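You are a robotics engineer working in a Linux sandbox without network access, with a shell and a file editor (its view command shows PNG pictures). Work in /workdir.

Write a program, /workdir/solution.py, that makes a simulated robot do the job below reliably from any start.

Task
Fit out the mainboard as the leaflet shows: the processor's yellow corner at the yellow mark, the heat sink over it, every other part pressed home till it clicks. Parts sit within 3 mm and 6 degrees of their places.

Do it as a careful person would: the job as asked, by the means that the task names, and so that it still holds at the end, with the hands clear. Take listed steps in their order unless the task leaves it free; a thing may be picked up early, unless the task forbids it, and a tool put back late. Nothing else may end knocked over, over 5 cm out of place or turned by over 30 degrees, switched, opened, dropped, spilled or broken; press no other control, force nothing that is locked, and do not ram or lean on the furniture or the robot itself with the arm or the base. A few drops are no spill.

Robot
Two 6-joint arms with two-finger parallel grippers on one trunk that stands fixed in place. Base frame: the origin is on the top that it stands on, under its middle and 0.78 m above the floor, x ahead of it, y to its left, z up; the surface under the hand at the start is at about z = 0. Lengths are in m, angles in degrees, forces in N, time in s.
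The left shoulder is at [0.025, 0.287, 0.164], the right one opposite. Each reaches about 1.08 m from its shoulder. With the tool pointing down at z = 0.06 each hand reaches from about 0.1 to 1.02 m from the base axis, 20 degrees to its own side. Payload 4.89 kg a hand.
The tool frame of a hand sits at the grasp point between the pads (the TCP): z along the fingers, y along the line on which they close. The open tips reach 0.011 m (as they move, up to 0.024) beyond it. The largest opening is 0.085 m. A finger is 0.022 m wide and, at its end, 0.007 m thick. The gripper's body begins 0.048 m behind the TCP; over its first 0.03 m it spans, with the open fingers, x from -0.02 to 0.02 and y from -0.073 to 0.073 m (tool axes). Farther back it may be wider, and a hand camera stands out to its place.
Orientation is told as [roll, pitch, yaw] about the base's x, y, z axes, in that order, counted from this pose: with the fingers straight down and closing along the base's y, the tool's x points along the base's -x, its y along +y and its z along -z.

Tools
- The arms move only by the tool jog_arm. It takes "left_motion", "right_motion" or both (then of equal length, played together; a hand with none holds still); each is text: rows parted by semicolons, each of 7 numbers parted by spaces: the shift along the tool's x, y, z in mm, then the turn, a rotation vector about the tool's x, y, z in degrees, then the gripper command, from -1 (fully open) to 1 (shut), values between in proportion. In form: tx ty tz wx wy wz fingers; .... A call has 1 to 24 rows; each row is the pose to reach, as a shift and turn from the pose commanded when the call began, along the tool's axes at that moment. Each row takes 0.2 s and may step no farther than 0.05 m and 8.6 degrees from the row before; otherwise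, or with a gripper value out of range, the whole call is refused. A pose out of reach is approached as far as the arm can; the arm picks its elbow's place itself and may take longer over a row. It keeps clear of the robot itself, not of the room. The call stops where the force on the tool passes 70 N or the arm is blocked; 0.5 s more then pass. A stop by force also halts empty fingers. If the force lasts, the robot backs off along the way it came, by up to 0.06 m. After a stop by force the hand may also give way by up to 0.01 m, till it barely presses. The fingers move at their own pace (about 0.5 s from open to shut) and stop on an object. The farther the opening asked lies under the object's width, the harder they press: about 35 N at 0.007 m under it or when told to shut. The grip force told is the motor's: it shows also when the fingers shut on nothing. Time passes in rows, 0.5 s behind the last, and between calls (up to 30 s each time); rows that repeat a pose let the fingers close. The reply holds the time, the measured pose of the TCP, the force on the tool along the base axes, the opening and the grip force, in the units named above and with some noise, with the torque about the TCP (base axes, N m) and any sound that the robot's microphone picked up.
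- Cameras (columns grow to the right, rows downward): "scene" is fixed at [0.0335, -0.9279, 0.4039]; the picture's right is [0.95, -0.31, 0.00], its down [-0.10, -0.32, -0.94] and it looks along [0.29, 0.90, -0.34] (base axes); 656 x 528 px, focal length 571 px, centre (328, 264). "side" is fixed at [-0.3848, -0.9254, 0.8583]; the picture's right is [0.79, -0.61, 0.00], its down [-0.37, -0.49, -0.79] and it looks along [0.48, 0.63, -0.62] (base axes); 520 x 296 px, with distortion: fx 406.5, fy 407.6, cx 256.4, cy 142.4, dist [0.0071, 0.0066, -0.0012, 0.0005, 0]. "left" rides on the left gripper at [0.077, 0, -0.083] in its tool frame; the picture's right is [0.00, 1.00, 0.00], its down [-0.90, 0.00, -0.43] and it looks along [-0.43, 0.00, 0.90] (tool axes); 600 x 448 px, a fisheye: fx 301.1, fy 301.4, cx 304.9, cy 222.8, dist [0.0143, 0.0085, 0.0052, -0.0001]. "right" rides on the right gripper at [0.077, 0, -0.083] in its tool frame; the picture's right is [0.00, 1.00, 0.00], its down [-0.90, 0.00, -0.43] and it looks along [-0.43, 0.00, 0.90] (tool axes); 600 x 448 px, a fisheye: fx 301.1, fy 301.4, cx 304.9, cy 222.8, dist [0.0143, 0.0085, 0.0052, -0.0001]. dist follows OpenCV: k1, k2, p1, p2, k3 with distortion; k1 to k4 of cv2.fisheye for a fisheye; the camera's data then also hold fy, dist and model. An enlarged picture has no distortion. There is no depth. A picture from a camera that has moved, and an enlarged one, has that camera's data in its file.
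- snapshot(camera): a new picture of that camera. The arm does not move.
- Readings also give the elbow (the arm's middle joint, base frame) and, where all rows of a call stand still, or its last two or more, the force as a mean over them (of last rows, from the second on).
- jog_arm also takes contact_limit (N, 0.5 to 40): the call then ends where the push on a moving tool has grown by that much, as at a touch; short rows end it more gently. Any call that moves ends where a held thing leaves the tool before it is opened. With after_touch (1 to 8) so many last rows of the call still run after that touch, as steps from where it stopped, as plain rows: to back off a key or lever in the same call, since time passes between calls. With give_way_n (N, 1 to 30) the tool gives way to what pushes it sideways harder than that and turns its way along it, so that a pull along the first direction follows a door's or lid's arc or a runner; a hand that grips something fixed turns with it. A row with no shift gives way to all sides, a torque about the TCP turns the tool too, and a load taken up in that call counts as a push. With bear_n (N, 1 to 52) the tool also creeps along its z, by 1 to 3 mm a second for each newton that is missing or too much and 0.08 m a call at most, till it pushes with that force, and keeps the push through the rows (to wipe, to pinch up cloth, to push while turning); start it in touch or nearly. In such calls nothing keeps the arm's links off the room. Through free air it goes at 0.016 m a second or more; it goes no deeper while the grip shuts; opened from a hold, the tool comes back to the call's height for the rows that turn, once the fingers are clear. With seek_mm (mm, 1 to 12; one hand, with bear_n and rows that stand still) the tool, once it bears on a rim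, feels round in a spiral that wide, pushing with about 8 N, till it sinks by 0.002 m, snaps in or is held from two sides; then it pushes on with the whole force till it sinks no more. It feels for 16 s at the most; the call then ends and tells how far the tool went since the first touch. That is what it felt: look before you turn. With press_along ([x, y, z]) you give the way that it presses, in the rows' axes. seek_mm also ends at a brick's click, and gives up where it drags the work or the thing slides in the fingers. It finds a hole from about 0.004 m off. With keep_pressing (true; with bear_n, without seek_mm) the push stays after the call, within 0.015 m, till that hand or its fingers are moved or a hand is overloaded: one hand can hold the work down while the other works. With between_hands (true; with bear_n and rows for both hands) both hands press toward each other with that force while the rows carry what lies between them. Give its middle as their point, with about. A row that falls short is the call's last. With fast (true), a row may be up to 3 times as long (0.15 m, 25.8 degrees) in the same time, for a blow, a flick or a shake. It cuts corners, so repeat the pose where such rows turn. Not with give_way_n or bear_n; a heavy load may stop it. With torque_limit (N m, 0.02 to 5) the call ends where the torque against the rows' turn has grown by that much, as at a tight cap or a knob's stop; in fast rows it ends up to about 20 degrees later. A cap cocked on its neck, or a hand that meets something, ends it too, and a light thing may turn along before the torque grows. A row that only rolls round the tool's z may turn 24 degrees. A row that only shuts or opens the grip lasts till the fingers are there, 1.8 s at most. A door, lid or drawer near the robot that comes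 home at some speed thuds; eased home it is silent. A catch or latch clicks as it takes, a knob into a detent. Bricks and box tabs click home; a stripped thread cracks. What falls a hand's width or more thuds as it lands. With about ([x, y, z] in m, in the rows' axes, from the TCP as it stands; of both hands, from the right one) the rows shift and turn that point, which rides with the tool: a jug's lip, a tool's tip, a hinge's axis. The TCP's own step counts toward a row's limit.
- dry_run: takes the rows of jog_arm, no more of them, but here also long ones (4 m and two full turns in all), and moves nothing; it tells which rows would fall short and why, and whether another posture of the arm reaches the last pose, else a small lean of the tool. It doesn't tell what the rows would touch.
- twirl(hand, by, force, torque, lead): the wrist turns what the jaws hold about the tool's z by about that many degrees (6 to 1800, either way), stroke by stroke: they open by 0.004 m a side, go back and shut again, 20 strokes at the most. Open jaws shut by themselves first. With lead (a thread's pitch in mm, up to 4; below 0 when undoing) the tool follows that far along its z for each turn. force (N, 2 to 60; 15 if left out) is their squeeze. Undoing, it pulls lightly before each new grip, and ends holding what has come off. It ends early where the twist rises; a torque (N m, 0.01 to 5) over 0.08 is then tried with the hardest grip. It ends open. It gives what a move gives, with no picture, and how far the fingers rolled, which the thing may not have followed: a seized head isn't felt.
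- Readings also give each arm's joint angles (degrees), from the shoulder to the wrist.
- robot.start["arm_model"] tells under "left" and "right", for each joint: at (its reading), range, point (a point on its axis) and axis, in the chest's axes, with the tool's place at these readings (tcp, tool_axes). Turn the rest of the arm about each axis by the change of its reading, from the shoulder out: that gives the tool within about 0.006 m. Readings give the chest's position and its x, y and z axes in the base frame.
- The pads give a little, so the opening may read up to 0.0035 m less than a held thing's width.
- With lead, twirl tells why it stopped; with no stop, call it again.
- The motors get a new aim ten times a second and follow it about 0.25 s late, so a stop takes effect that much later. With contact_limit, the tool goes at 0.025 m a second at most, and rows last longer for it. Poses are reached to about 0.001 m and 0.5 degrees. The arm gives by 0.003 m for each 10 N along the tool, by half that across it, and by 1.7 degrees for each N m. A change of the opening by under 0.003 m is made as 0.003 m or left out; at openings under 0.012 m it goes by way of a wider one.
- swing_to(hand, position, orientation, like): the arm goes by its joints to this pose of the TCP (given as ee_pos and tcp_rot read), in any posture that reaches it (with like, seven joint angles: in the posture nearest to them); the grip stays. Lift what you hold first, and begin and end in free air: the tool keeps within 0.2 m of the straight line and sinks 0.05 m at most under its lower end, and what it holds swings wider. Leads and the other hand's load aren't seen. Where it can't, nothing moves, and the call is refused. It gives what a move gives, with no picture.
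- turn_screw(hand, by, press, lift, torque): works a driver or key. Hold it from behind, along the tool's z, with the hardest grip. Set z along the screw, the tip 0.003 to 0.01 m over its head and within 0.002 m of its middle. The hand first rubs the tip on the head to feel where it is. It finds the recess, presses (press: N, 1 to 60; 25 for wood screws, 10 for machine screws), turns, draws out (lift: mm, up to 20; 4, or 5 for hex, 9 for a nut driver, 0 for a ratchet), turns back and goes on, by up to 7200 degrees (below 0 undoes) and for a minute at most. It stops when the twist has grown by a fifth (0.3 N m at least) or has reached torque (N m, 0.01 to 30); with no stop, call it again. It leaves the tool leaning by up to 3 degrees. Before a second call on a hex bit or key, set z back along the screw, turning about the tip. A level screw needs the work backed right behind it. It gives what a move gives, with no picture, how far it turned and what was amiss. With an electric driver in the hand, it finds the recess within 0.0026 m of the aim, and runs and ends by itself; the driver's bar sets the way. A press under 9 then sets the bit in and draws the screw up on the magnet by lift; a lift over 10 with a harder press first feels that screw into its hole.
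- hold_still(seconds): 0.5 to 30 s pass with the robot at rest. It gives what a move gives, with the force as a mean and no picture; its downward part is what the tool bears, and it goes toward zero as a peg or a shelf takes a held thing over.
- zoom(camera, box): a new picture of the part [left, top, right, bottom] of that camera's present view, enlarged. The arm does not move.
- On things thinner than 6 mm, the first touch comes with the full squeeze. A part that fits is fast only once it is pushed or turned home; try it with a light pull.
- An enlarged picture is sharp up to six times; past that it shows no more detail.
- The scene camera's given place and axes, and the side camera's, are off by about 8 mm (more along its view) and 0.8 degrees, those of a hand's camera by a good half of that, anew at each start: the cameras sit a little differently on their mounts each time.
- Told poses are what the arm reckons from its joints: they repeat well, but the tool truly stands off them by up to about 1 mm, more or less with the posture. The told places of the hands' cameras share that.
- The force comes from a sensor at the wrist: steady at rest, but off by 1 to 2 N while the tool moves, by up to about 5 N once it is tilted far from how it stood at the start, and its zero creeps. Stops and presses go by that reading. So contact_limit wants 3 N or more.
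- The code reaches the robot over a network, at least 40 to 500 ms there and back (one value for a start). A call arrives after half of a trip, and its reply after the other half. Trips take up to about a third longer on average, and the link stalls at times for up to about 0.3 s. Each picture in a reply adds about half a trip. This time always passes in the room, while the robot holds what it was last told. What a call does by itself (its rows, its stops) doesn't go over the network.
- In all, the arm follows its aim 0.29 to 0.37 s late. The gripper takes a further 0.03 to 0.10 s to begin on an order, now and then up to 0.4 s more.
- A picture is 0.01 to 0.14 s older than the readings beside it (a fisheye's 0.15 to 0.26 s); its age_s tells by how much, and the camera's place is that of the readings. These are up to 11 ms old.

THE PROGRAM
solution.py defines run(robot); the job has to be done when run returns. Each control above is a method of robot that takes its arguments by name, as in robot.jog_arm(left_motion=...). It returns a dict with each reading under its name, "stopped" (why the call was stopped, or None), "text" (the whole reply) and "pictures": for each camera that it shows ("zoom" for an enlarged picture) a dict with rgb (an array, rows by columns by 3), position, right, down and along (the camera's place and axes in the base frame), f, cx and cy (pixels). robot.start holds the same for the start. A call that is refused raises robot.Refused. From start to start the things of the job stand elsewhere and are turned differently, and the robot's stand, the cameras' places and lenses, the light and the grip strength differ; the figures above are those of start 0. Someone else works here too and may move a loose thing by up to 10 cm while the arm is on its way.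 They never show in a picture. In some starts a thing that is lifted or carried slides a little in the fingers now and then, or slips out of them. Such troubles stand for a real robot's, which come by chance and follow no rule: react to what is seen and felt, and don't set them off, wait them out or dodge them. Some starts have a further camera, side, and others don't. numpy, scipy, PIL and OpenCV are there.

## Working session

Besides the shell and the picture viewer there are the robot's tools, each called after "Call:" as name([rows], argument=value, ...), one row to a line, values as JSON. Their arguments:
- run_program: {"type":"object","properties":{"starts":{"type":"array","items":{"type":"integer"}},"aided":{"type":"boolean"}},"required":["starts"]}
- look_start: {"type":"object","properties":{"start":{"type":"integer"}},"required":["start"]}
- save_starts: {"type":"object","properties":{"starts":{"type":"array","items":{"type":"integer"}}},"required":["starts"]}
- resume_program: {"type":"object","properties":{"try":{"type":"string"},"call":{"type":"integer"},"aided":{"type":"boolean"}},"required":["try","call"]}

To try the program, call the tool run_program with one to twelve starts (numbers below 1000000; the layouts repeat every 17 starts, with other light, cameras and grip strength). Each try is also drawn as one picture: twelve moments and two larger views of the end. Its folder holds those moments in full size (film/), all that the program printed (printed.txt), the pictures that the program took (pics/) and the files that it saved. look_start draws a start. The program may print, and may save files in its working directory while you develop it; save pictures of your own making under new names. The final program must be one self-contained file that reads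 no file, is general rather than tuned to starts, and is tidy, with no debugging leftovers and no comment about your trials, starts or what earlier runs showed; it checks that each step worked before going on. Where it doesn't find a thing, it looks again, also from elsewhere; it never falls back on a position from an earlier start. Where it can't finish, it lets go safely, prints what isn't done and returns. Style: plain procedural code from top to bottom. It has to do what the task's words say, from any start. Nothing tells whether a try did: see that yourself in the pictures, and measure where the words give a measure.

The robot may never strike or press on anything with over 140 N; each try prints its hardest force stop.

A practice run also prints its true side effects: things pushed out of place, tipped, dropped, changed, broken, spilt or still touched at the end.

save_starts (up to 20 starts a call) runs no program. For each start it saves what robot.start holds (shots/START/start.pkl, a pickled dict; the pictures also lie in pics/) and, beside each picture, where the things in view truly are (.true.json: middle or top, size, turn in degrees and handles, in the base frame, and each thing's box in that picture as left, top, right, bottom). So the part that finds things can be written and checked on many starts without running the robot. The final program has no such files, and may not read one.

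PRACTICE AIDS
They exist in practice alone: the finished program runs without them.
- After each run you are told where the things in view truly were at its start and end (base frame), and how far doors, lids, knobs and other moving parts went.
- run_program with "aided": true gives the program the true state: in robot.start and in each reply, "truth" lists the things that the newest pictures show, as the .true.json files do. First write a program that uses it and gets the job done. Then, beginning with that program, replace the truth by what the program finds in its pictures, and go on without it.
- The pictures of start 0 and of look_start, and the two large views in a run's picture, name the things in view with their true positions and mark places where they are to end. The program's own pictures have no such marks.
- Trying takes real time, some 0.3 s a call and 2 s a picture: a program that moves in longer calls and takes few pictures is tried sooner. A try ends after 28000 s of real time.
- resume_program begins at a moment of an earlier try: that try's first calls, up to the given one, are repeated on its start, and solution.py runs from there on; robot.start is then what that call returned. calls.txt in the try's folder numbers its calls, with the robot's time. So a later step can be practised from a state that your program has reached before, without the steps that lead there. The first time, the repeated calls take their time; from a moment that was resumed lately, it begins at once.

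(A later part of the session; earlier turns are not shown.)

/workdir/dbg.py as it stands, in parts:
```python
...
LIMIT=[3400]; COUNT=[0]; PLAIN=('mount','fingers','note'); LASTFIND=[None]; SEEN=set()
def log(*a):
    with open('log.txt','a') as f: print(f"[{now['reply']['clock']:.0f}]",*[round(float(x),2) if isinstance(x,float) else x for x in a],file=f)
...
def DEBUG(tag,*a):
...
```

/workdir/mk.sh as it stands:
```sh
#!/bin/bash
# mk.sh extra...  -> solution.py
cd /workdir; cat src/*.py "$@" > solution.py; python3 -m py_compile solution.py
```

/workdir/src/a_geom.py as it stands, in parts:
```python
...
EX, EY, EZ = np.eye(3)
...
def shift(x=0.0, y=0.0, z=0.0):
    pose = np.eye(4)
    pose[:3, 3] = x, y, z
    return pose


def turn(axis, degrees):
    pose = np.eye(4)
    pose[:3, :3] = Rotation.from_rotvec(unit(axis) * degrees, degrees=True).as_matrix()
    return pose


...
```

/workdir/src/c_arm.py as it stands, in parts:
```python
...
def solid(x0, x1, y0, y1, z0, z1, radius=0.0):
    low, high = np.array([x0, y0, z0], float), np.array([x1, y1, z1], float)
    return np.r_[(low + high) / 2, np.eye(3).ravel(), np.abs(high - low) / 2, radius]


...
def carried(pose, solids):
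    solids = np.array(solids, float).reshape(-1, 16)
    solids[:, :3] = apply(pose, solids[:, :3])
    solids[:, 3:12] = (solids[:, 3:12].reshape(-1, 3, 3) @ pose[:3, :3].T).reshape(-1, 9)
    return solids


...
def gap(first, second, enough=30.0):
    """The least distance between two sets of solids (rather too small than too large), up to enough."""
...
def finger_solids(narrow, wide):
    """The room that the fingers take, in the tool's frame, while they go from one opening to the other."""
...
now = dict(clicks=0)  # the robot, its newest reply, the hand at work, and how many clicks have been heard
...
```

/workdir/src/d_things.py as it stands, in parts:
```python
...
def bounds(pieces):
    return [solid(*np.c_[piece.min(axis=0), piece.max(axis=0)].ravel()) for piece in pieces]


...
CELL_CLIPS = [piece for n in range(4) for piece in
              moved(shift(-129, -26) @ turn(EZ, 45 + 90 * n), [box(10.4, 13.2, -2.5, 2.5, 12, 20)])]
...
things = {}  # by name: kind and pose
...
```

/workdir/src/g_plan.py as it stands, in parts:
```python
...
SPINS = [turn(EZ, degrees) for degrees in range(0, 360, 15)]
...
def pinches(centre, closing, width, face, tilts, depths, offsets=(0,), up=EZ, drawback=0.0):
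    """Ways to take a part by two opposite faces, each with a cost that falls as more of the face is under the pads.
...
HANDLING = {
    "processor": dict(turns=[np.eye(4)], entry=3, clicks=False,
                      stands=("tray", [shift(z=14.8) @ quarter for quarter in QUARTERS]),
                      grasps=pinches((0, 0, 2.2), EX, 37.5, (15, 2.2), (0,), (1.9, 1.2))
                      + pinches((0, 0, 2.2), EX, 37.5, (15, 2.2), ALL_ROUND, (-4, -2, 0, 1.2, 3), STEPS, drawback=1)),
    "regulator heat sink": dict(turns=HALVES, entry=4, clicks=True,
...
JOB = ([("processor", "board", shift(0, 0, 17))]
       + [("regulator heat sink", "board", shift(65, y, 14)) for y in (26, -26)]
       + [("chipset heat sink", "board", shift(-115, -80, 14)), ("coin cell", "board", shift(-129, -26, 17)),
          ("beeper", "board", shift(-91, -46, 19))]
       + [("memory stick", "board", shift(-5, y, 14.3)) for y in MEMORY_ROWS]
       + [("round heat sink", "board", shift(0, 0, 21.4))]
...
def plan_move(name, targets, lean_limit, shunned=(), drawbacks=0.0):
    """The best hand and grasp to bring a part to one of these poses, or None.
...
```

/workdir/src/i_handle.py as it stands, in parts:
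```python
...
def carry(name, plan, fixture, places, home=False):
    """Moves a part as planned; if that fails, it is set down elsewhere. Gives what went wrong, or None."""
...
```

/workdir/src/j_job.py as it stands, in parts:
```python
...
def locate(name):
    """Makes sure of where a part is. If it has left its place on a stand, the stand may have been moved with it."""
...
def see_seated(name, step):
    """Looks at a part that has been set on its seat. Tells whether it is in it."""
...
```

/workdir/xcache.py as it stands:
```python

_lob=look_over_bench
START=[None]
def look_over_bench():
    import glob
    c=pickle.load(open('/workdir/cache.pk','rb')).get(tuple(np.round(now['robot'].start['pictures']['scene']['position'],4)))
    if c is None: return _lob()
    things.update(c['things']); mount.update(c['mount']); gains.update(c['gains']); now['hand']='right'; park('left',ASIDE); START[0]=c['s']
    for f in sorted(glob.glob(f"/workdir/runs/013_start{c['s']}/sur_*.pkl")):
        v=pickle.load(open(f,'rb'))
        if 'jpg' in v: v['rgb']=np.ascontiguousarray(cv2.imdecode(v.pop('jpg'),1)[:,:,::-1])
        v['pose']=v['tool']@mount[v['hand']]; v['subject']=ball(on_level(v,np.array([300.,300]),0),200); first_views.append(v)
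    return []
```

```bash
cd /workdir && cat src/e_move.py
```

```text
# ---------------------------------------------------------------- getting about

LOW_THINGS = np.array([solid(-150, 1200, -1500, 1200, -50, 30)])  # where things may lie that haven't been seen
ASIDE, BEHIND = np.array([-60, -18, 95, 77, 90]), np.array([-162, 5, 65, 70, 90])  # postures of a waiting arm


def arm_room(hand, tool, around):
    """By how much the arm keeps clear of these solids, of itself and of its joints' ends; below 0 where it doesn't."""
    q = joints_for(hand, tool)
    if q is None:
        return -99.0
    links, body = arm_at(hand, q)[1], carried(tool, HAND_BODY)
    outer = np.vstack([body, carried(tool, finger_solids(WIDEST, WIDEST)), links[4:]])
    return min(gap(body, around) - 5, gap(grown(links[2:], link_room), around), gap(body, links[3:5]) - 5,
               gap(outer, np.vstack([links[:2], FOOT])) - OWN_ROOM, 2 * np.abs(q[:, None] - JOINT_RANGE).min() - 8)


def working_end(hand):
    """The fingers and what they hold, as solids in the tool's frame."""
    fingers = finger_solids(*sorted((opening_of(hand), max(opening_of(hand), opening_asked[hand]))))
    loads = [held[hand], *riders.items()] if held[hand] else []
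    return np.vstack([fingers] + [carried(pose, KINDS[things[name]["kind"]]["solids"]) for name, pose in loads])


def sweep(hand, start, goal, straight):
    """Poses from start to goal along which the joints turn evenly: on a straight line, or round the arm's base."""
    first, last = joints_for(hand, start), joints_for(hand, goal)
    if first is None or last is None:
        return None
    base = apply(MIRROR[hand], SHOULDER)
    a, b = start[:3, 3] - base, goal[:3, 3] - base
    poses = []
    for share in np.linspace(0, 1, 61):
        pose = arm_at(hand, first + share * (last - first))[0]
        way = a + share * (b - a)
        if not straight:
            way[:2] = (pose[:3, 3] - base)[:2]
        pose[:3, 3] = base + way
        poses.append(pose)
    return poses


def paced(poses, stride):
    """Rows along this path that start and end gently."""
    steps = [to_step(inverse(a) @ b) for a, b in zip(poses, poses[1:])]
    run = np.cumsum([0] + [max(np.linalg.norm(s[:3]) / stride, np.linalg.norm(s[3:]) / 7.5) + 1e-9 for s in steps])
    marks = np.linspace(0, run[-1], int(run[-1]) + 2)[1:-1] if run[-1] < 2 else np.linspace(0.5, run[-1] - 0.5, int(run[-1]) + 1)
    places = np.interp(marks, run, np.arange(len(poses)))
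    return [between(poses[int(n)], poses[int(n) + 1], n % 1) for n in places] + [poses[-1]]


def path_is_clear(hand, poses, around):
    """The working end may begin and end close to things, but has to keep well clear of them on the way."""
    end = working_end(hand)
    own = np.vstack([around, LOW_THINGS])
    at_ends = [gap(carried(pose, end), own) for pose in (poses[0], poses[-1])]
    least = min(0.0, *(arm_room(hand, pose, around) - 0.5 for pose in (poses[0], poses[-1])))
    joints = [joints_for(hand, pose) for pose in poses]
    if any(q is None for q in joints) or np.abs(np.diff(joints, axis=0)).max() > 25:
        return False
    for pose, q in zip(poses, joints):
        if arm_room(hand, pose, around) < least:
            return False
        need = min(12, *(room - 0.5 + 0.3 * np.linalg.norm((pose - at)[:2, 3])
                         for room, at in zip(at_ends, (poses[0], poses[-1]))))
        if gap(carried(pose, end), np.vstack([own, arm_at(hand, q)[1][:2]])) < need:
            return False
    return True


def leg(hand, start, goal, around, before=()):
    """Rows that follow those before from one pose up, across and down to another, as low as is safe; else None."""
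    for height in (0, 70, 100, 140, 190, 260, 340, 420):
        if height == 0 or height > min(start[2, 3], goal[2, 3]):
            up, over = (shift(z=max(0, height - pose[2, 3])) @ pose for pose in (start, goal))
            for straight in (True, False):
                across = sweep(hand, up, over, straight)
                poses = [start, *line(start, up), *across[1:-1], over, *line(over, goal)] if across else None
                if poses and path_is_clear(hand, [start] + paced(poses, 15), around):
                    rows = [*before, *paced(poses, 30 if held[hand] else 45)]
                    if robot_agrees(hand, rows):
                        return rows
    return None


def route(hand, goal):
    """Rows that lead the tool to the goal, if need be by way of a posture with the arm drawn in."""
    other = arm_solids(OTHER[hand], joints_of(OTHER[hand]), working_end(OTHER[hand]))
    start, around = aim_of(hand), np.vstack([standing_about(), grown(other, OWN_ROOM)])
    if arm_room(hand, goal, around) < -3:
        return None
    rows, last = leg(hand, start, goal, around), joints_for(hand, goal)
    for swing, wrist in ((10, last[5]), (last[0], last[5]), (-30, joints_of(hand)[5]), (35, 0)):
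        if rows is None:
            via = arm_at(hand, [swing, -18, 103, 85, 90, wrist])[0]
            first = leg(hand, start, via, around)
            rows = first and leg(hand, via, goal, around, first)
    return rows


def is_across(hand, pose):
    """Whether this is well on the other arm's side."""
    return (MIRROR[hand] @ pose)[1, 3] > 200


def is_parked(hand, posture):
    return np.abs(joints_of(hand)[:5] - posture).max() < 6


def park(hand, posture):
    """Swings an arm out of the other one's way."""
    if not (held[hand] or is_parked(hand, BEHIND) or is_parked(hand, posture)):
        jog(hand, route(hand, arm_at(hand, [*posture, np.clip(joints_of(hand)[5], -90, 90)])[0]) or [])


def travel(hand, goal, onward=()):
    """Takes the tool through free air to a goal from which it can go on to these poses. Gives why it didn't, or None."""
    if now.get("hand") != hand or is_across(hand, goal):
        park(OTHER[hand], BEHIND if is_across(hand, goal) else ASIDE)
        now["hand"] = hand
    for _ in range(2):
        rows = route(hand, goal)
        if rows and (not onward or robot_agrees(hand, [*rows, *onward])):
            return jog(hand, rows)
        if is_parked(OTHER[hand], BEHIND):
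            break
        park(OTHER[hand], BEHIND)
    return "no way there"


def other_arm(hand):
    """The other arm as solids: as it stands if it holds something, else as far out of this hand's way as it gets."""
    if held[OTHER[hand]]:
        return arm_solids(OTHER[hand], joints_of(OTHER[hand]), finger_solids(*[grip_width[OTHER[hand]]] * 2))
    return arm_at(OTHER[hand], [*BEHIND, 0])[1]


def all_round(hand, but=()):
    """All that this hand has to keep clear of."""
    return np.vstack([standing_about(but), grown(other_arm(hand), OWN_ROOM)])
```

```bash
cd /workdir && cat lib.py | head -60; cat src/c_arm.py | sed -n 148,290p
```

```text
import glob,os,sys,json
for f in sorted(glob.glob('/workdir/src/*.py')): exec(compile(open(f).read(),f,'exec'))
exec(open('/workdir/dbg.py').read())
def DEBUG(*a):
    if VERB: print(*a)
VERB=True
def loadv(pat,M=None):
    vs=[]
    for f in sorted(glob.glob(pat)):
        v=pickle.load(open(f,'rb')); v['file']=f
        if 'jpg' in v: v['rgb']=np.ascontiguousarray(cv2.imdecode(v.pop('jpg'),1)[:,:,::-1])
        v['told']=v['tool']@CAMERA
        if M is not None: v['pose']=v['tool']@M[v['hand']]
        vs.append(v)
    return vs
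def sheet(ims,cols,out='/workdir/v/t.png',size=None):
    if size: ims=[cv2.resize(i,None,fx=size/max(i.shape),fy=size/max(i.shape),interpolation=cv2.INTER_AREA) for i in ims]
    H=max(i.shape[0] for i in ims); W=max(i.shape[1] for i in ims)
    ims=[np.pad(i,((0,H-i.shape[0]+2),(0,W-i.shape[1]+2),(0,0))) for i in ims]
    while len(ims)%cols: ims.append(np.zeros_like(ims[0]))
    cv2.imwrite(out,np.vstack([np.hstack(ims[i:i+cols]) for i in range(0,len(ims),cols)]))
def fit_params(gen,par,views,reaches=(2,1.5,1,.7,.5,.4),spacing=0.7,pervw=0.0):
    """gen(**par)-> list of pieces in the base frame"""
    names=list(par); x=np.array([par[k] for k in names],float); x0=x.copy(); I=np.eye(4)
    for reach in reaches:
        sh=make_shape(gen(**dict(zip(names,x))),spacing); seen=[]
        for k,v in enumerate(views):
            ch=visible_edges(sh,I,v)
            if len(ch)>3: seen.append((ch,*match_edges(sh,I,v,ch,reach),np.tile(v['pose'][:3,3],(len(ch),1))))
        ch,N,cl,E=(np.concatenate(c) for c in zip(*seen))
        def res(x):
            V=np.vstack(gen(**dict(zip(names,x)))); e=sh['ends'][ch]; P=V[e[:,0]]+sh['share'][ch]*(V[e[:,1]]-V[e[:,0]])
            return np.r_[np.sum(N*(P-E),1)*np.sqrt(cl),(x-x0)*0.03]
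        x=least_squares(res,x,loss='cauchy',f_scale=0.25*reach,max_nfev=8,bounds=(x0-50,x0+50)).x
    r=res(x)[:len(ch)]
    print({k:round(float(v),2) for k,v in zip(names,x)},'score %.2f'%np.mean(cl*np.exp(-(r/.35)**2)))
    return make_shape(gen(**dict(zip(names,x))),1.0)
def placed(pieces,x,y,z=0,yaw=0,T=None):
    M=shift(x,y,z)@turn(EZ,yaw)@(np.eye(4) if T is None else T); return [apply(M,p) for p in pieces]
def load_survey(s,run="013"):
    M=pickle.load(open(f'runs/{run}_start{s}/mount.pk','rb'))
    vs=loadv(f'runs/{run}_start{s}/sur_*.pkl',M)
    for v in vs: v['covers']=np.vstack([v['arms'],carried(v['tool'],finger_solids(v['opening'],v['opening']))])
    return vs
def mosaic(vs,low,high,z,pitch,how='median'):
    g=level_grid(low,high,z,pitch); out=[]
    for v in vs:
        px=project(v,g); ok=in_picture(v,px); ok&=sample(cmask(v),px/6)<.01
        im=sample(v['rgb'],px).astype('f4'); im[~ok]=np.nan; out.append(im)
    return np.nan_to_num(np.nanmedian(out,axis=0)).astype('u1')
def cmask(v):
    px=level_grid((0,0),(600,600),0,6)[...,:2].reshape(-1,2); eye=v['pose'][:3,3]; r=rays(v,px); r=r*(eye[2]/np.maximum(-r[:,2:],.2))
    return behind(v['covers'],eye+r,eye).reshape(100,100).astype('f4')
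def truth(s):
    out=[]
    for f in glob.glob(f'/workdir/shots/{s%17}/pics/*.true.json'):
        for t in json.load(open(f))['things']:
            if not any(t['name']==u['name'] and np.linalg.norm(np.subtract(t['centre'],u['centre']))<.004 for u in out): out.append(t)
    return out
def whynot(name):
# ---------------------------------------------------------------- talking to the robot

now = dict(clicks=0)  # the robot, its newest reply, the hand at work, and how many clicks have been heard
commanded = {}  # by hand: the pose last commanded, and how many readings bear it out
opening_asked = dict(left=WIDEST, right=WIDEST)
held = dict(left=None, right=None)  # a thing's name, and its pose in the tool's frame
grip_width, grip_edges = {}, {}  # by hand: the opening on the thing held, and the edges that it showed then
link_room = np.array([[14.0], [36], [30], [22], [18]])  # how far the links keep from things, from the elbow outward
riders = {}  # by name: the pose in the tool's frame of a thing that is stuck to the one held


def tool_of(hand):
    pose = shift(*np.array(now["reply"][hand + "_ee_pos"]) * 1000)
    pose[:3, :3] = Rotation.from_euler("xyz", now["reply"][hand + "_tcp_rot"], degrees=True).as_matrix()
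    return pose @ DOWN


def joints_of(hand):
    return np.delete(np.array(now["reply"][hand + "_joint angles"], float), 2)


def opening_of(hand):
    return now["reply"][hand + "_width"] * 1000


def call(control, **arguments):
    """Uses one of the robot's controls, and counts the clicks that it hears. A pop is a click undone."""
    reply = getattr(now["robot"], control)(**arguments)
    sounds = " ".join(text for text in reply["text"].splitlines() if text.startswith("heard"))
    now["clicks"] += sounds.count("snap") - sounds.count("pop")
    return reply


def rows_text(hand, poses):
    """The rows for these poses. Their turns run on past half a circle without a jump."""
    rows, last = [], np.zeros(3)
    for pose in poses:
        step = to_step(inverse(aim_of(hand)) @ pose)
        last = min((step[3:], step[3:] - 360 * unit(step[3:])), key=lambda turned: np.linalg.norm(turned - last))
        rows.append([*step[:3], *last, np.clip(1 - 2 * opening_asked[hand] / WIDEST, -1, 1)])
    return {hand + "_motion": "; ".join(" ".join(f"{number:.3f}" for number in row) for row in rows)}


def robot_agrees(hand, poses):
    """Asks the robot whether it would follow this path to its end."""
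    some = [poses[n] for n in np.unique(np.linspace(0, len(poses) - 1, 24).round().astype(int))]
    try:
        return "fall short" not in call("dry_run", **rows_text(hand, some))["text"]
    except now["robot"].Refused:
        return True


def jog(hand, poses, opening=None, **options):
    """Leads the tool through these poses, a row each. Gives why it was stopped, or None.

    Rows count from the commanded pose. That isn't told, so it is reckoned along and drawn toward the readings.
    After a load on the arm it may be well off; a plain move that misses by a little is then made good.
    """
    if opening is not None:
        opening_asked[hand] = opening
    may_mend = not options
    while poses:
        aim, readings = commanded.get(hand, (tool_of(hand), 1))
        steps = [to_step(inverse(aim) @ pose) for pose in poses[:24]]
        steps = steps[:next((n for n, step in enumerate(steps) if np.linalg.norm(step[3:]) > 160), 24)]
        now["reply"] = call("jog_arm", **rows_text(hand, poses[:len(steps)]), **options)
        aim, poses = poses[len(steps) - 1], poses[len(steps):]
        miss = to_step(inverse(aim) @ tool_of(hand))
        if now["reply"]["stopped"] or "bear_n" in options or np.abs(miss).max() > 2:
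            commanded[hand] = tool_of(hand), 1
        elif np.abs(steps).max() > 1:
            commanded[hand] = between(aim, tool_of(hand), 1 / (readings + 1)), min(readings + 1, 4)
        missed_by = max(np.linalg.norm(miss[:3]), 2 * np.linalg.norm(miss[3:]))
        if "blocked" in (now["reply"]["stopped"] or ""):
            link_room[:] += 15
        may_mend = may_mend and np.linalg.norm(now["reply"][hand + "_wrist_force"]) < 10
        if now["reply"]["stopped"] or missed_by > (25 if may_mend else 6):
            return now["reply"]["stopped"] or "fell short"
        if missed_by > 6:
            DEBUG("note", "mending", hand, miss)
            poses, may_mend = line(tool_of(hand), aim, 15) + poses, False
    return None


def aim_of(hand):
    return commanded.get(hand, (tool_of(hand), 1))[0]


def between(start, goal, share):
    return start @ from_step(to_step(inverse(start) @ goal) * share)


def line(start, goal, stride=40.0):
    step = to_step(inverse(start) @ goal)
    count = int(max(np.linalg.norm(step[:3]) / stride, np.linalg.norm(step[3:]) / 7)) + 1
    return [between(start, goal, (n + 1) / count) for n in range(count)]


def slide(hand, goal, stride=20.0, **options):
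    return jog(hand, line(aim_of(hand), goal, stride), **options)


def set_fingers(hand, opening):
    return jog(hand, [aim_of(hand)], opening)
```

```bash
cd /workdir && cat > t30.py <<'EOF'
from lib import *
clips=np.vstack([carried(turn(EZ,45+90*n),solid(10.4,13.2,-2.5,2.5,12,20)) for n in range(4)]+[solid(-50,50,-50,50,0,12)[None] if solid(-50,50,-50,50,0,12).ndim==1 else solid(-50,50,-50,50,0,12)])
boxes=np.array(bounds([p-[-129,-26,0] for p in CELL_CLIPS])+[solid(-50,50,-50,50,0,12)])
for tilt in (-20,-30,-45):
  for depth in (2,3,4):
    for off in (-9,-8,-7,-6,-5,5,6,7,8,9):
        g=pinches((0,0,1.6),EY,20,(3,1.6),(tilt,),(depth,),(off,))
        if not g: continue
        g=g[0]; f=finger_solids(20,24)
        r=[gap(carried(shift(z=17+h)@g['pose'],f),c,9) for c in (clips,boxes) for h in (0,.7,2.4)]
        if r[2]>0.8: print(tilt,depth,off,'cost %.2f'%g['cost'],np.round(r,1))
EOF
python3 t30.py; sed -n 1,200p src/a_geom.py | grep -n -A14 -E "^def (solid|carried|gap|post)\b"
```

```text
-20 2 -9 cost 4.83 [-1.  -0.4  1.1 -1.1 -0.7  0.9]
-20 2 -8 cost 4.28 [-1.  -0.4  1.1 -1.1 -0.7  0.9]
-20 2 -7 cost 4.01 [-1.  -0.4  1.1 -1.1 -0.7  0.9]
-20 2 -6 cost 3.95 [-1.  -0.4  1.  -1.1 -0.7  0.6]
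-30 2 -9 cost 4.87 [ 0.   0.6  1.9 -0.4  0.2  1.7]
-30 2 -8 cost 4.30 [ 0.   0.6  1.9 -0.4  0.2  1.7]
-30 2 -7 cost 4.06 [ 0.   0.6  1.6 -0.4  0.2  1.3]
-30 2 -6 cost 4.00 [-0.1  0.2  0.8 -0.9 -0.5  0.3]
-30 3 -9 cost 4.44 [-0.9 -0.3  1.  -1.1 -0.8  0.7]
-30 3 -8 cost 3.98 [-0.9 -0.3  1.  -1.1 -0.8  0.7]
-30 3 -7 cost 3.78 [-0.9 -0.3  1.  -1.1 -0.8  0.7]
-30 3 -6 cost 3.73 [-0.9 -0.3  0.8 -1.1 -0.8  0.3]
-45 2 -9 cost 4.89 [1.3 1.7 2.8 1.  1.5 2.7]
-45 2 -8 cost 4.35 [ 0.5  0.9  1.9 -0.   0.5  1.7]
-45 2 -7 cost 4.16 [-0.3  0.1  1.  -1.  -0.5  0.7]
-45 3 -9 cost 4.39 [ 0.5  0.9  1.9 -0.   0.5  1.7]
-45 3 -8 cost 3.98 [ 0.5  0.9  1.9 -0.   0.5  1.7]
-45 3 -7 cost 3.82 [-0.3  0.1  1.  -1.  -0.5  0.7]
-45 4 -9 cost 4.24 [-0.3  0.1  1.  -1.  -0.5  0.7]
-45 4 -8 cost 3.86 [-0.3  0.1  1.  -1.  -0.5  0.7]
-45 4 -7 cost 3.72 [-0.3  0.1  1.  -1.  -0.5  0.7]
```

```bash
cd /workdir && cat > x4.py <<'EOF'

VAR=[(-45,3,-8),(-45,4,-7),(-30,3,-7),(-30,2,-8),(-45,4,-7)]
def run(robot):
    now.update(robot=robot, reply=robot.start, hand=None); LIMIT[0]=420
    look_over_bench(); name='coin cell'; H=HANDLING[name]; step=[s for s in JOB if s[0]==name][0]
    seats=step[2]@np.array(SPINS); t,d,o=VAR[START[0]%5]; log('VARIANT',t,d,o)
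    H['grasps']=pinches((0,0,1.6),EY,20,(3,1.6),(t,),(d,),(o,)); H['lean']=50
    for cycle in range(8):
        if not locate(name): log('LOST'); return
        H['short']=3.2
        plan=plan_move(name,things['board']['pose']@seats,50,[None])
        H['short']=5.5
        DEBUG('plan',name,plan,'board',seats)
        if plan is None: return
        trouble=carry(name,plan,'board',seats,home=True)
        log('TROUBLE' if trouble else 'PUT',trouble)
        if not trouble: log('RESULT',see_seated(name,step))
EOF
./mk.sh dbg.py xcache.py x4.py
```

```text
(no output)
```

Call:
run_program(starts=[0,1,2,3,4,5,6,7], aided=true)

```text
start 0: the program ran to its end; ended at 45 s after 38 calls; force stops 0; side effects: none; picture: runs/035_start0/film.png
truly, at the start (base frame, m): processor middle [0.288, -0.214, 0.017], turned -89.0 degrees; round heat sink middle [0.526, -0.253, 0.018], turned -93.0 degrees; chipset heat sink middle [0.309, -0.4, 0.013], turned -123.0 degrees; regulator heat sink middle [0.339, -0.17, 0.012], turned 10.0 degrees; regulator heat sink middle [0.335, -0.263, 0.015], turned 88.0 degrees; coin cell middle [0.289, -0.272, 0.017], turned -89.0 degrees; beeper middle [0.634, -0.313, 0.007], turned 167.0 degrees; red memory stick middle [0.233, 0.27, 0.026], turned -76.0 degrees; red memory stick middle [0.24, 0.244, 0.026], turned -76.0 degrees; red memory stick middle [0.246, 0.218, 0.026], turned -76.0 degrees; red memory stick middle [0.253, 0.192, 0.026], turned -76.0 degrees; push pin middle [0.372, -0.452, 0.007], turned -112.0 degrees; push pin middle [0.21, -0.436, 0.007], turned -57.0 degrees; push pin middle [0.509, -0.155, 0.007], turned -125.0 degrees; push pin middle [0.449, -0.172, 0.007], turned 117.0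 degrees; processor fan middle [0.491, -0.385, 0.008], turned 95.0 degrees
truly, at the end (base frame, m): processor middle [0.288, -0.214, 0.017], turned -89.0 degrees; round heat sink middle [0.526, -0.253, 0.018], turned -93.0 degrees; chipset heat sink middle [0.309, -0.4, 0.013], turned -123.0 degrees; regulator heat sink middle [0.339, -0.17, 0.012], turned 10.0 degrees; regulator heat sink middle [0.335, -0.263, 0.015], turned 88.0 degrees; coin cell middle [0.266, -0.026, 0.02], turned -90.0 degrees; beeper middle [0.634, -0.313, 0.007], turned 167.0 degrees; red memory stick middle [0.233, 0.27, 0.026], turned -76.0 degrees; red memory stick middle [0.24, 0.244, 0.026], turned -76.0 degrees; red memory stick middle [0.246, 0.218, 0.026], turned -76.0 degrees; red memory stick middle [0.253, 0.192, 0.026], turned -76.0 degrees; push pin middle [0.372, -0.452, 0.007], turned -112.0 degrees; push pin middle [0.21, -0.436, 0.007], turned -57.0 degrees; push pin middle [0.509, -0.155, 0.007], turned -125.0 degrees; push pin middle [0.449, -0.172, 0.007], turned 117.0 degrees; processor fan middle [0.491, -0.385, 0.008], turned 95.0 degrees

start 1: the program ran to its end; ended at 47 s after 38 calls; force stops 0; side effects: none; picture: runs/035_start1/film.png
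truly, at the start (base frame, m): processor middle [0.28, -0.222, 0.017], turned -90.0 degrees; round heat sink middle [0.48, -0.25, 0.018], turned -84.0 degrees; chipset heat sink middle [0.149, -0.237, 0.009], turned 21.0 degrees; regulator heat sink middle [0.378, -0.187, 0.014], turned -28.0 degrees; regulator heat sink middle [0.361, -0.356, 0.015], turned -135.0 degrees; coin cell middle [0.28, -0.28, 0.017], turned -90.0 degrees; beeper middle [0.214, -0.201, 0.007], turned 176.0 degrees; red memory stick middle [0.333, 0.284, 0.026], turned -94.0 degrees; red memory stick middle [0.331, 0.257, 0.026], turned -94.0 degrees; red memory stick middle [0.329, 0.23, 0.026], turned -94.0 degrees; red memory stick middle [0.327, 0.203, 0.026], turned -94.0 degrees; push pin middle [0.53, -0.039, 0.007], turned 118.0 degrees; push pin middle [0.531, 0.076, 0.007], turned -17.0 degrees; push pin middle [0.197, -0.07, 0.007], turned -100.0 degrees; push pin middle [0.374, -0.466, 0.007], turned 137.0 degrees; processor fan middle [0.554, -0.406, 0.008], turned 171.0 degrees
truly, at the end (base frame, m): processor middle [0.28, -0.222, 0.017], turned -90.0 degrees; round heat sink middle [0.48, -0.25, 0.018], turned -84.0 degrees; chipset heat sink middle [0.149, -0.237, 0.009], turned 21.0 degrees; regulator heat sink middle [0.378, -0.187, 0.014], turned -28.0 degrees; regulator heat sink middle [0.361, -0.356, 0.015], turned -135.0 degrees; coin cell middle [0.266, -0.026, 0.02], turned -87.0 degrees; beeper middle [0.214, -0.201, 0.007], turned 176.0 degrees; red memory stick middle [0.333, 0.284, 0.026], turned -94.0 degrees; red memory stick middle [0.331, 0.257, 0.026], turned -94.0 degrees; red memory stick middle [0.329, 0.23, 0.026], turned -94.0 degrees; red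 memory stick middle [0.327, 0.203, 0.026], turned -94.0 degrees; push pin middle [0.53, -0.039, 0.007], turned 118.0 degrees; push pin middle [0.531, 0.076, 0.007], turned -17.0 degrees; push pin middle [0.197, -0.07, 0.007], turned -100.0 degrees; push pin middle [0.374, -0.466, 0.007], turned 137.0 degrees; processor fan middle [0.554, -0.406, 0.008], turned 171.0 degrees

start 2: the program ran to its end; ended at 48 s after 38 calls; force stops 0; side effects: none; picture: runs/035_start2/film.png
truly, at the start (base frame, m): processor middle [0.28, -0.222, 0.017], turned -90.0 degrees; round heat sink middle [0.485, -0.245, 0.018], turned -90.0 degrees; chipset heat sink middle [0.28, -0.35, 0.017], turned -90.0 degrees; regulator heat sink middle [0.341, -0.176, 0.012], turned -65.0 degrees; regulator heat sink middle [0.423, -0.326, 0.011], turned -163.0 degrees; coin cell middle [0.28, -0.28, 0.017], turned -90.0 degrees; beeper middle [0.528, -0.127, 0.007], turned 13.0 degrees; red memory stick middle [0.198, 0.268, 0.026], turned -78.0 degrees; red memory stick middle [0.204, 0.242, 0.026], turned -78.0 degrees; red memory stick middle [0.209, 0.215, 0.026], turned -78.0 degrees; red memory stick middle [0.215, 0.189, 0.026], turned -78.0 degrees; push pin middle [0.335, -0.428, 0.007], turned 121.0 degrees; push pin middle [0.43, -0.277, 0.007], turned 177.0 degrees; push pin middle [0.577, -0.356, 0.007], turned 169.0 degrees; push pin middle [0.241, -0.137, 0.017], turned 0.0 degrees; processor fan middle [0.642, -0.23, 0.008], turned 23.0 degrees
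truly, at the end (base frame, m): processor middle [0.28, -0.222, 0.017], turned -90.0 degrees; round heat sink middle [0.485, -0.245, 0.018], turned -90.0 degrees; chipset heat sink middle [0.28, -0.35, 0.017], turned -90.0 degrees; regulator heat sink middle [0.341, -0.176, 0.012], turned -65.0 degrees; regulator heat sink middle [0.423, -0.326, 0.011], turned -163.0 degrees; coin cell middle [0.266, -0.025, 0.02], turned -4.0 degrees; beeper middle [0.528, -0.127, 0.007], turned 13.0 degrees; red memory stick middle [0.198, 0.268, 0.026], turned -78.0 degrees; red memory stick middle [0.204, 0.242, 0.026], turned -78.0 degrees; red memory stick middle [0.209, 0.215, 0.026], turned -78.0 degrees; red memory stick middle [0.215, 0.189, 0.026], turned -78.0 degrees; push pin middle [0.335, -0.428, 0.007], turned 121.0 degrees; push pin middle [0.43, -0.277, 0.007], turned 177.0 degrees; push pin middle [0.577, -0.356, 0.007], turned 169.0 degrees; push pin middle [0.241, -0.137, 0.017], turned 0.0 degrees; processor fan middle [0.642, -0.23, 0.008], turned 23.0 degrees

start 3: the program ran to its end; ended at 245 s after 235 calls; force stops 0; side effects: none; picture: runs/035_start3/film.png
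truly, at the start (base frame, m): processor middle [0.28, -0.272, 0.017], turned -90.0 degrees; round heat sink middle [0.504, -0.301, 0.018], turned -54.0 degrees; chipset heat sink middle [0.127, -0.291, 0.009], turned 59.0 degrees; regulator heat sink middle [0.324, -0.223, 0.007], turned -1.0 degrees; regulator heat sink middle [0.331, -0.38, 0.02], turned -90.0 degrees; coin cell middle [0.28, -0.33, 0.017], turned -90.0 degrees; beeper middle [0.167, -0.374, 0.007], turned 23.0 degrees; red memory stick middle [0.233, 0.239, 0.026], turned -78.0 degrees; red memory stick middle [0.239, 0.213, 0.026], turned -78.0 degrees; red memory stick middle [0.244, 0.186, 0.026], turned -78.0 degrees; red memory stick middle [0.249, 0.16, 0.026], turned -78.0 degrees; push pin middle [0.212, -0.287, 0.007], turned 150.0 degrees; push pin middle [0.521, -0.409, 0.007], turned 104.0 degrees; push pin middle [0.445, -0.415, 0.007], turned 47.0 degrees; push pin middle [0.334, -0.275, 0.015], turned 115.0 degrees; processor fan middle [0.396, -0.514, 0.008], turned -127.0 degrees
truly, at the end (base frame, m): processor middle [0.28, -0.272, 0.017], turned -90.0 degrees; round heat sink middle [0.504, -0.301, 0.018], turned -54.0 degrees; chipset heat sink middle [0.127, -0.291, 0.009], turned 59.0 degrees; regulator heat sink middle [0.324, -0.223, 0.007], turned -1.0 degrees; regulator heat sink middle [0.331, -0.38, 0.02], turned -90.0 degrees; coin cell middle [0.266, -0.075, 0.02], turned -10.0 degrees; beeper middle [0.167, -0.374, 0.007], turned 23.0 degrees; red memory stick middle [0.233, 0.239, 0.026], turned -78.0 degrees; red memory stick middle [0.239, 0.213, 0.026], turned -78.0 degrees; red memory stick middle [0.244, 0.186, 0.026], turned -78.0 degrees; red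 memory stick middle [0.249, 0.16, 0.026], turned -78.0 degrees; push pin middle [0.212, -0.287, 0.007], turned 150.0 degrees; push pin middle [0.521, -0.409, 0.007], turned 104.0 degrees; push pin middle [0.445, -0.415, 0.007], turned 47.0 degrees; push pin middle [0.335, -0.274, 0.015], turned 25.0 degrees; processor fan middle [0.396, -0.514, 0.008], turned -127.0 degrees

start 4: the program ran to its end; ended at 44 s after 38 calls; force stops 0; side effects: none; picture: runs/035_start4/film.png
truly, at the start (base frame, m): processor middle [0.28, -0.222, 0.017], turned -90.0 degrees; round heat sink middle [0.471, -0.227, 0.018], turned -90.0 degrees; chipset heat sink middle [0.117, -0.258, 0.009], turned 144.0 degrees; regulator heat sink middle [0.185, -0.105, 0.007], turned -10.0 degrees; regulator heat sink middle [0.331, -0.33, 0.02], turned -90.0 degrees; coin cell middle [0.28, -0.28, 0.017], turned -90.0 degrees; beeper middle [0.465, -0.396, 0.007], turned 173.0 degrees; red memory stick middle [0.32, 0.285, 0.026], turned -88.0 degrees; red memory stick middle [0.321, 0.258, 0.026], turned -88.0 degrees; red memory stick middle [0.322, 0.231, 0.026], turned -88.0 degrees; red memory stick middle [0.323, 0.204, 0.026], turned -88.0 degrees; push pin middle [0.099, -0.061, 0.007], turned -3.0 degrees; push pin middle [0.574, -0.401, 0.007], turned -108.0 degrees; push pin middle [0.534, -0.315, 0.007], turned 145.0 degrees; push pin middle [0.513, -0.366, 0.007], turned -27.0 degrees; processor fan middle [0.33, -0.436, 0.008], turned -84.0 degrees
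truly, at the end (base frame, m): processor middle [0.28, -0.222, 0.017], turned -90.0 degrees; round heat sink middle [0.471, -0.227, 0.018], turned -90.0 degrees; chipset heat sink middle [0.117, -0.258, 0.009], turned 144.0 degrees; regulator heat sink middle [0.185, -0.105, 0.007], turned -10.0 degrees; regulator heat sink middle [0.331, -0.33, 0.02], turned -90.0 degrees; coin cell middle [0.266, -0.025, 0.02], turned -2.0 degrees; beeper middle [0.465, -0.396, 0.007], turned 173.0 degrees; red memory stick middle [0.32, 0.285, 0.026], turned -88.0 degrees; red memory stick middle [0.321, 0.258, 0.026], turned -88.0 degrees; red memory stick middle [0.322, 0.231, 0.026], turned -88.0 degrees; red memory stick middle [0.323, 0.204, 0.026], turned -88.0 degrees; push pin middle [0.099, -0.061, 0.007], turned -3.0 degrees; push pin middle [0.574, -0.401, 0.007], turned -108.0 degrees; push pin middle [0.534, -0.315, 0.007], turned 145.0 degrees; push pin middle [0.513, -0.366, 0.007], turned -27.0 degrees; processor fan middle [0.33, -0.436, 0.008], turned -84.0 degrees

start 5: the program ran to its end; ended at 337 s after 235 calls; force stops 0; side effects: none; picture: runs/035_start5/film.png
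truly, at the start (base frame, m): processor middle [0.273, -0.312, 0.017], turned -90.0 degrees; round heat sink middle [0.49, -0.336, 0.018], turned -83.0 degrees; chipset heat sink middle [0.152, -0.533, 0.009], turned 150.0 degrees; regulator heat sink middle [0.324, -0.34, 0.02], turned -90.0 degrees; regulator heat sink middle [0.334, -0.404, 0.015], turned 6.0 degrees; coin cell middle [0.273, -0.37, 0.017], turned -90.0 degrees; beeper middle [0.188, -0.352, 0.007], turned -169.0 degrees; red memory stick middle [0.249, 0.164, 0.026], turned -98.0 degrees; red memory stick middle [0.246, 0.137, 0.026], turned -98.0 degrees; red memory stick middle [0.242, 0.11, 0.026], turned -98.0 degrees; red memory stick middle [0.238, 0.084, 0.026], turned -98.0 degrees; push pin middle [0.146, -0.113, 0.007], turned 68.0 degrees; push pin middle [0.258, -0.533, 0.007], turned 146.0 degrees; push pin middle [0.51, -0.478, 0.007], turned 57.0 degrees; push pin middle [0.462, -0.544, 0.007], turned 130.0 degrees; processor fan middle [0.585, -0.441, 0.008], turned -160.0 degrees
truly, at the end (base frame, m): processor middle [0.273, -0.312, 0.017], turned -90.0 degrees; round heat sink middle [0.49, -0.336, 0.018], turned -83.0 degrees; chipset heat sink middle [0.152, -0.533, 0.009], turned 150.0 degrees; regulator heat sink middle [0.324, -0.34, 0.02], turned -90.0 degrees; regulator heat sink middle [0.334, -0.404, 0.015], turned 6.0 degrees; coin cell middle [0.266, -0.126, 0.02], turned -80.0 degrees; beeper middle [0.188, -0.352, 0.007], turned -169.0 degrees; red memory stick middle [0.249, 0.164, 0.026], turned -98.0 degrees; red memory stick middle [0.246, 0.137, 0.026], turned -98.0 degrees; red memory stick middle [0.242, 0.11, 0.026], turned -98.0 degrees; red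 memory stick middle [0.238, 0.084, 0.026], turned -98.0 degrees; push pin middle [0.146, -0.113, 0.007], turned 68.0 degrees; push pin middle [0.258, -0.533, 0.007], turned 146.0 degrees; push pin middle [0.51, -0.478, 0.007], turned 57.0 degrees; push pin middle [0.462, -0.544, 0.007], turned 130.0 degrees; processor fan middle [0.585, -0.441, 0.008], turned -160.0 degrees

start 6: the program ran to its end; ended at 51 s after 39 calls; force stops 0; side effects: none; picture: runs/035_start6/film.png
truly, at the start (base frame, m): processor middle [0.243, -0.289, 0.017], turned -88.0 degrees; round heat sink middle [0.55, -0.248, 0.018], turned -80.0 degrees; chipset heat sink middle [0.2, -0.405, 0.013], turned -180.0 degrees; regulator heat sink middle [0.292, -0.273, 0.015], turned -89.0 degrees; regulator heat sink middle [0.37, -0.438, 0.015], turned 54.0 degrees; coin cell middle [0.245, -0.347, 0.017], turned -88.0 degrees; beeper middle [0.199, -0.207, 0.007], turned -114.0 degrees; red memory stick middle [0.26, 0.251, 0.026], turned -87.0 degrees; red memory stick middle [0.261, 0.224, 0.026], turned -87.0 degrees; red memory stick middle [0.262, 0.197, 0.026], turned -87.0 degrees; red memory stick middle [0.263, 0.17, 0.026], turned -87.0 degrees; push pin middle [0.175, -0.292, 0.007], turned 121.0 degrees; push pin middle [0.107, -0.091, 0.007], turned -170.0 degrees; push pin middle [0.388, -0.219, 0.007], turned 148.0 degrees; push pin middle [0.483, -0.52, 0.007], turned 119.0 degrees; processor fan middle [0.427, -0.299, 0.008], turned 60.0 degrees
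truly, at the end (base frame, m): processor middle [0.243, -0.289, 0.017], turned -88.0 degrees; round heat sink middle [0.55, -0.248, 0.018], turned -80.0 degrees; chipset heat sink middle [0.2, -0.405, 0.013], turned -180.0 degrees; regulator heat sink middle [0.292, -0.273, 0.015], turned -89.0 degrees; regulator heat sink middle [0.37, -0.438, 0.015], turned 54.0 degrees; coin cell middle [0.216, -0.076, 0.02], turned 3.0 degrees; beeper middle [0.199, -0.207, 0.007], turned -114.0 degrees; red memory stick middle [0.26, 0.251, 0.026], turned -87.0 degrees; red memory stick middle [0.261, 0.224, 0.026], turned -87.0 degrees; red memory stick middle [0.262, 0.197, 0.026], turned -87.0 degrees; red memory stick middle [0.263, 0.17, 0.026], turned -87.0 degrees; push pin middle [0.175, -0.292, 0.007], turned 121.0 degrees; push pin middle [0.107, -0.091, 0.007], turned -170.0 degrees; push pin middle [0.388, -0.219, 0.007], turned 148.0 degrees; push pin middle [0.483, -0.52, 0.007], turned 119.0 degrees; processor fan middle [0.427, -0.299, 0.008], turned 60.0 degrees

start 7: the program ran to its end; ended at 97 s after 68 calls; force stops 0; side effects: none; picture: runs/035_start7/film.png
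truly, at the start (base frame, m): processor middle [0.261, -0.225, 0.017], turned -92.0 degrees; round heat sink middle [0.479, -0.264, 0.018], turned -97.0 degrees; chipset heat sink middle [0.284, -0.338, 0.017], turned -149.0 degrees; regulator heat sink middle [0.311, -0.255, 0.02], turned -92.0 degrees; regulator heat sink middle [0.392, -0.327, 0.012], turned -82.0 degrees; coin cell middle [0.259, -0.283, 0.017], turned -92.0 degrees; beeper middle [0.475, -0.4, 0.007], turned -85.0 degrees; red memory stick middle [0.328, 0.293, 0.026], turned -98.0 degrees; red memory stick middle [0.324, 0.266, 0.026], turned -98.0 degrees; red memory stick middle [0.32, 0.239, 0.026], turned -98.0 degrees; red memory stick middle [0.316, 0.213, 0.026], turned -98.0 degrees; push pin middle [0.261, -0.402, 0.009], turned -93.0 degrees; push pin middle [0.439, -0.176, 0.007], turned 2.0 degrees; push pin middle [0.217, -0.436, 0.007], turned -62.0 degrees; push pin middle [0.162, -0.077, 0.007], turned -57.0 degrees; processor fan middle [0.603, -0.313, 0.008], turned 117.0 degrees
truly, at the end (base frame, m): processor middle [0.261, -0.225, 0.017], turned -92.0 degrees; round heat sink middle [0.479, -0.264, 0.018], turned -97.0 degrees; chipset heat sink middle [0.284, -0.338, 0.017], turned -149.0 degrees; regulator heat sink middle [0.311, -0.255, 0.02], turned -92.0 degrees; regulator heat sink middle [0.392, -0.327, 0.012], turned -82.0 degrees; coin cell middle [0.266, -0.025, 0.02], turned -85.0 degrees; beeper middle [0.475, -0.4, 0.007], turned -85.0 degrees; red memory stick middle [0.328, 0.293, 0.026], turned -98.0 degrees; red memory stick middle [0.324, 0.266, 0.026], turned -98.0 degrees; red memory stick middle [0.32, 0.239, 0.026], turned -98.0 degrees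; red memory stick middle [0.316, 0.213, 0.026], turned -98.0 degrees; push pin middle [0.261, -0.402, 0.009], turned -93.0 degrees; push pin middle [0.439, -0.176, 0.007], turned 2.0 degrees; push pin middle [0.217, -0.436, 0.007], turned -62.0 degrees; push pin middle [0.162, -0.077, 0.007], turned -57.0 degrees; processor fan middle [0.603, -0.313, 0.008], turned 117.0 degrees
```

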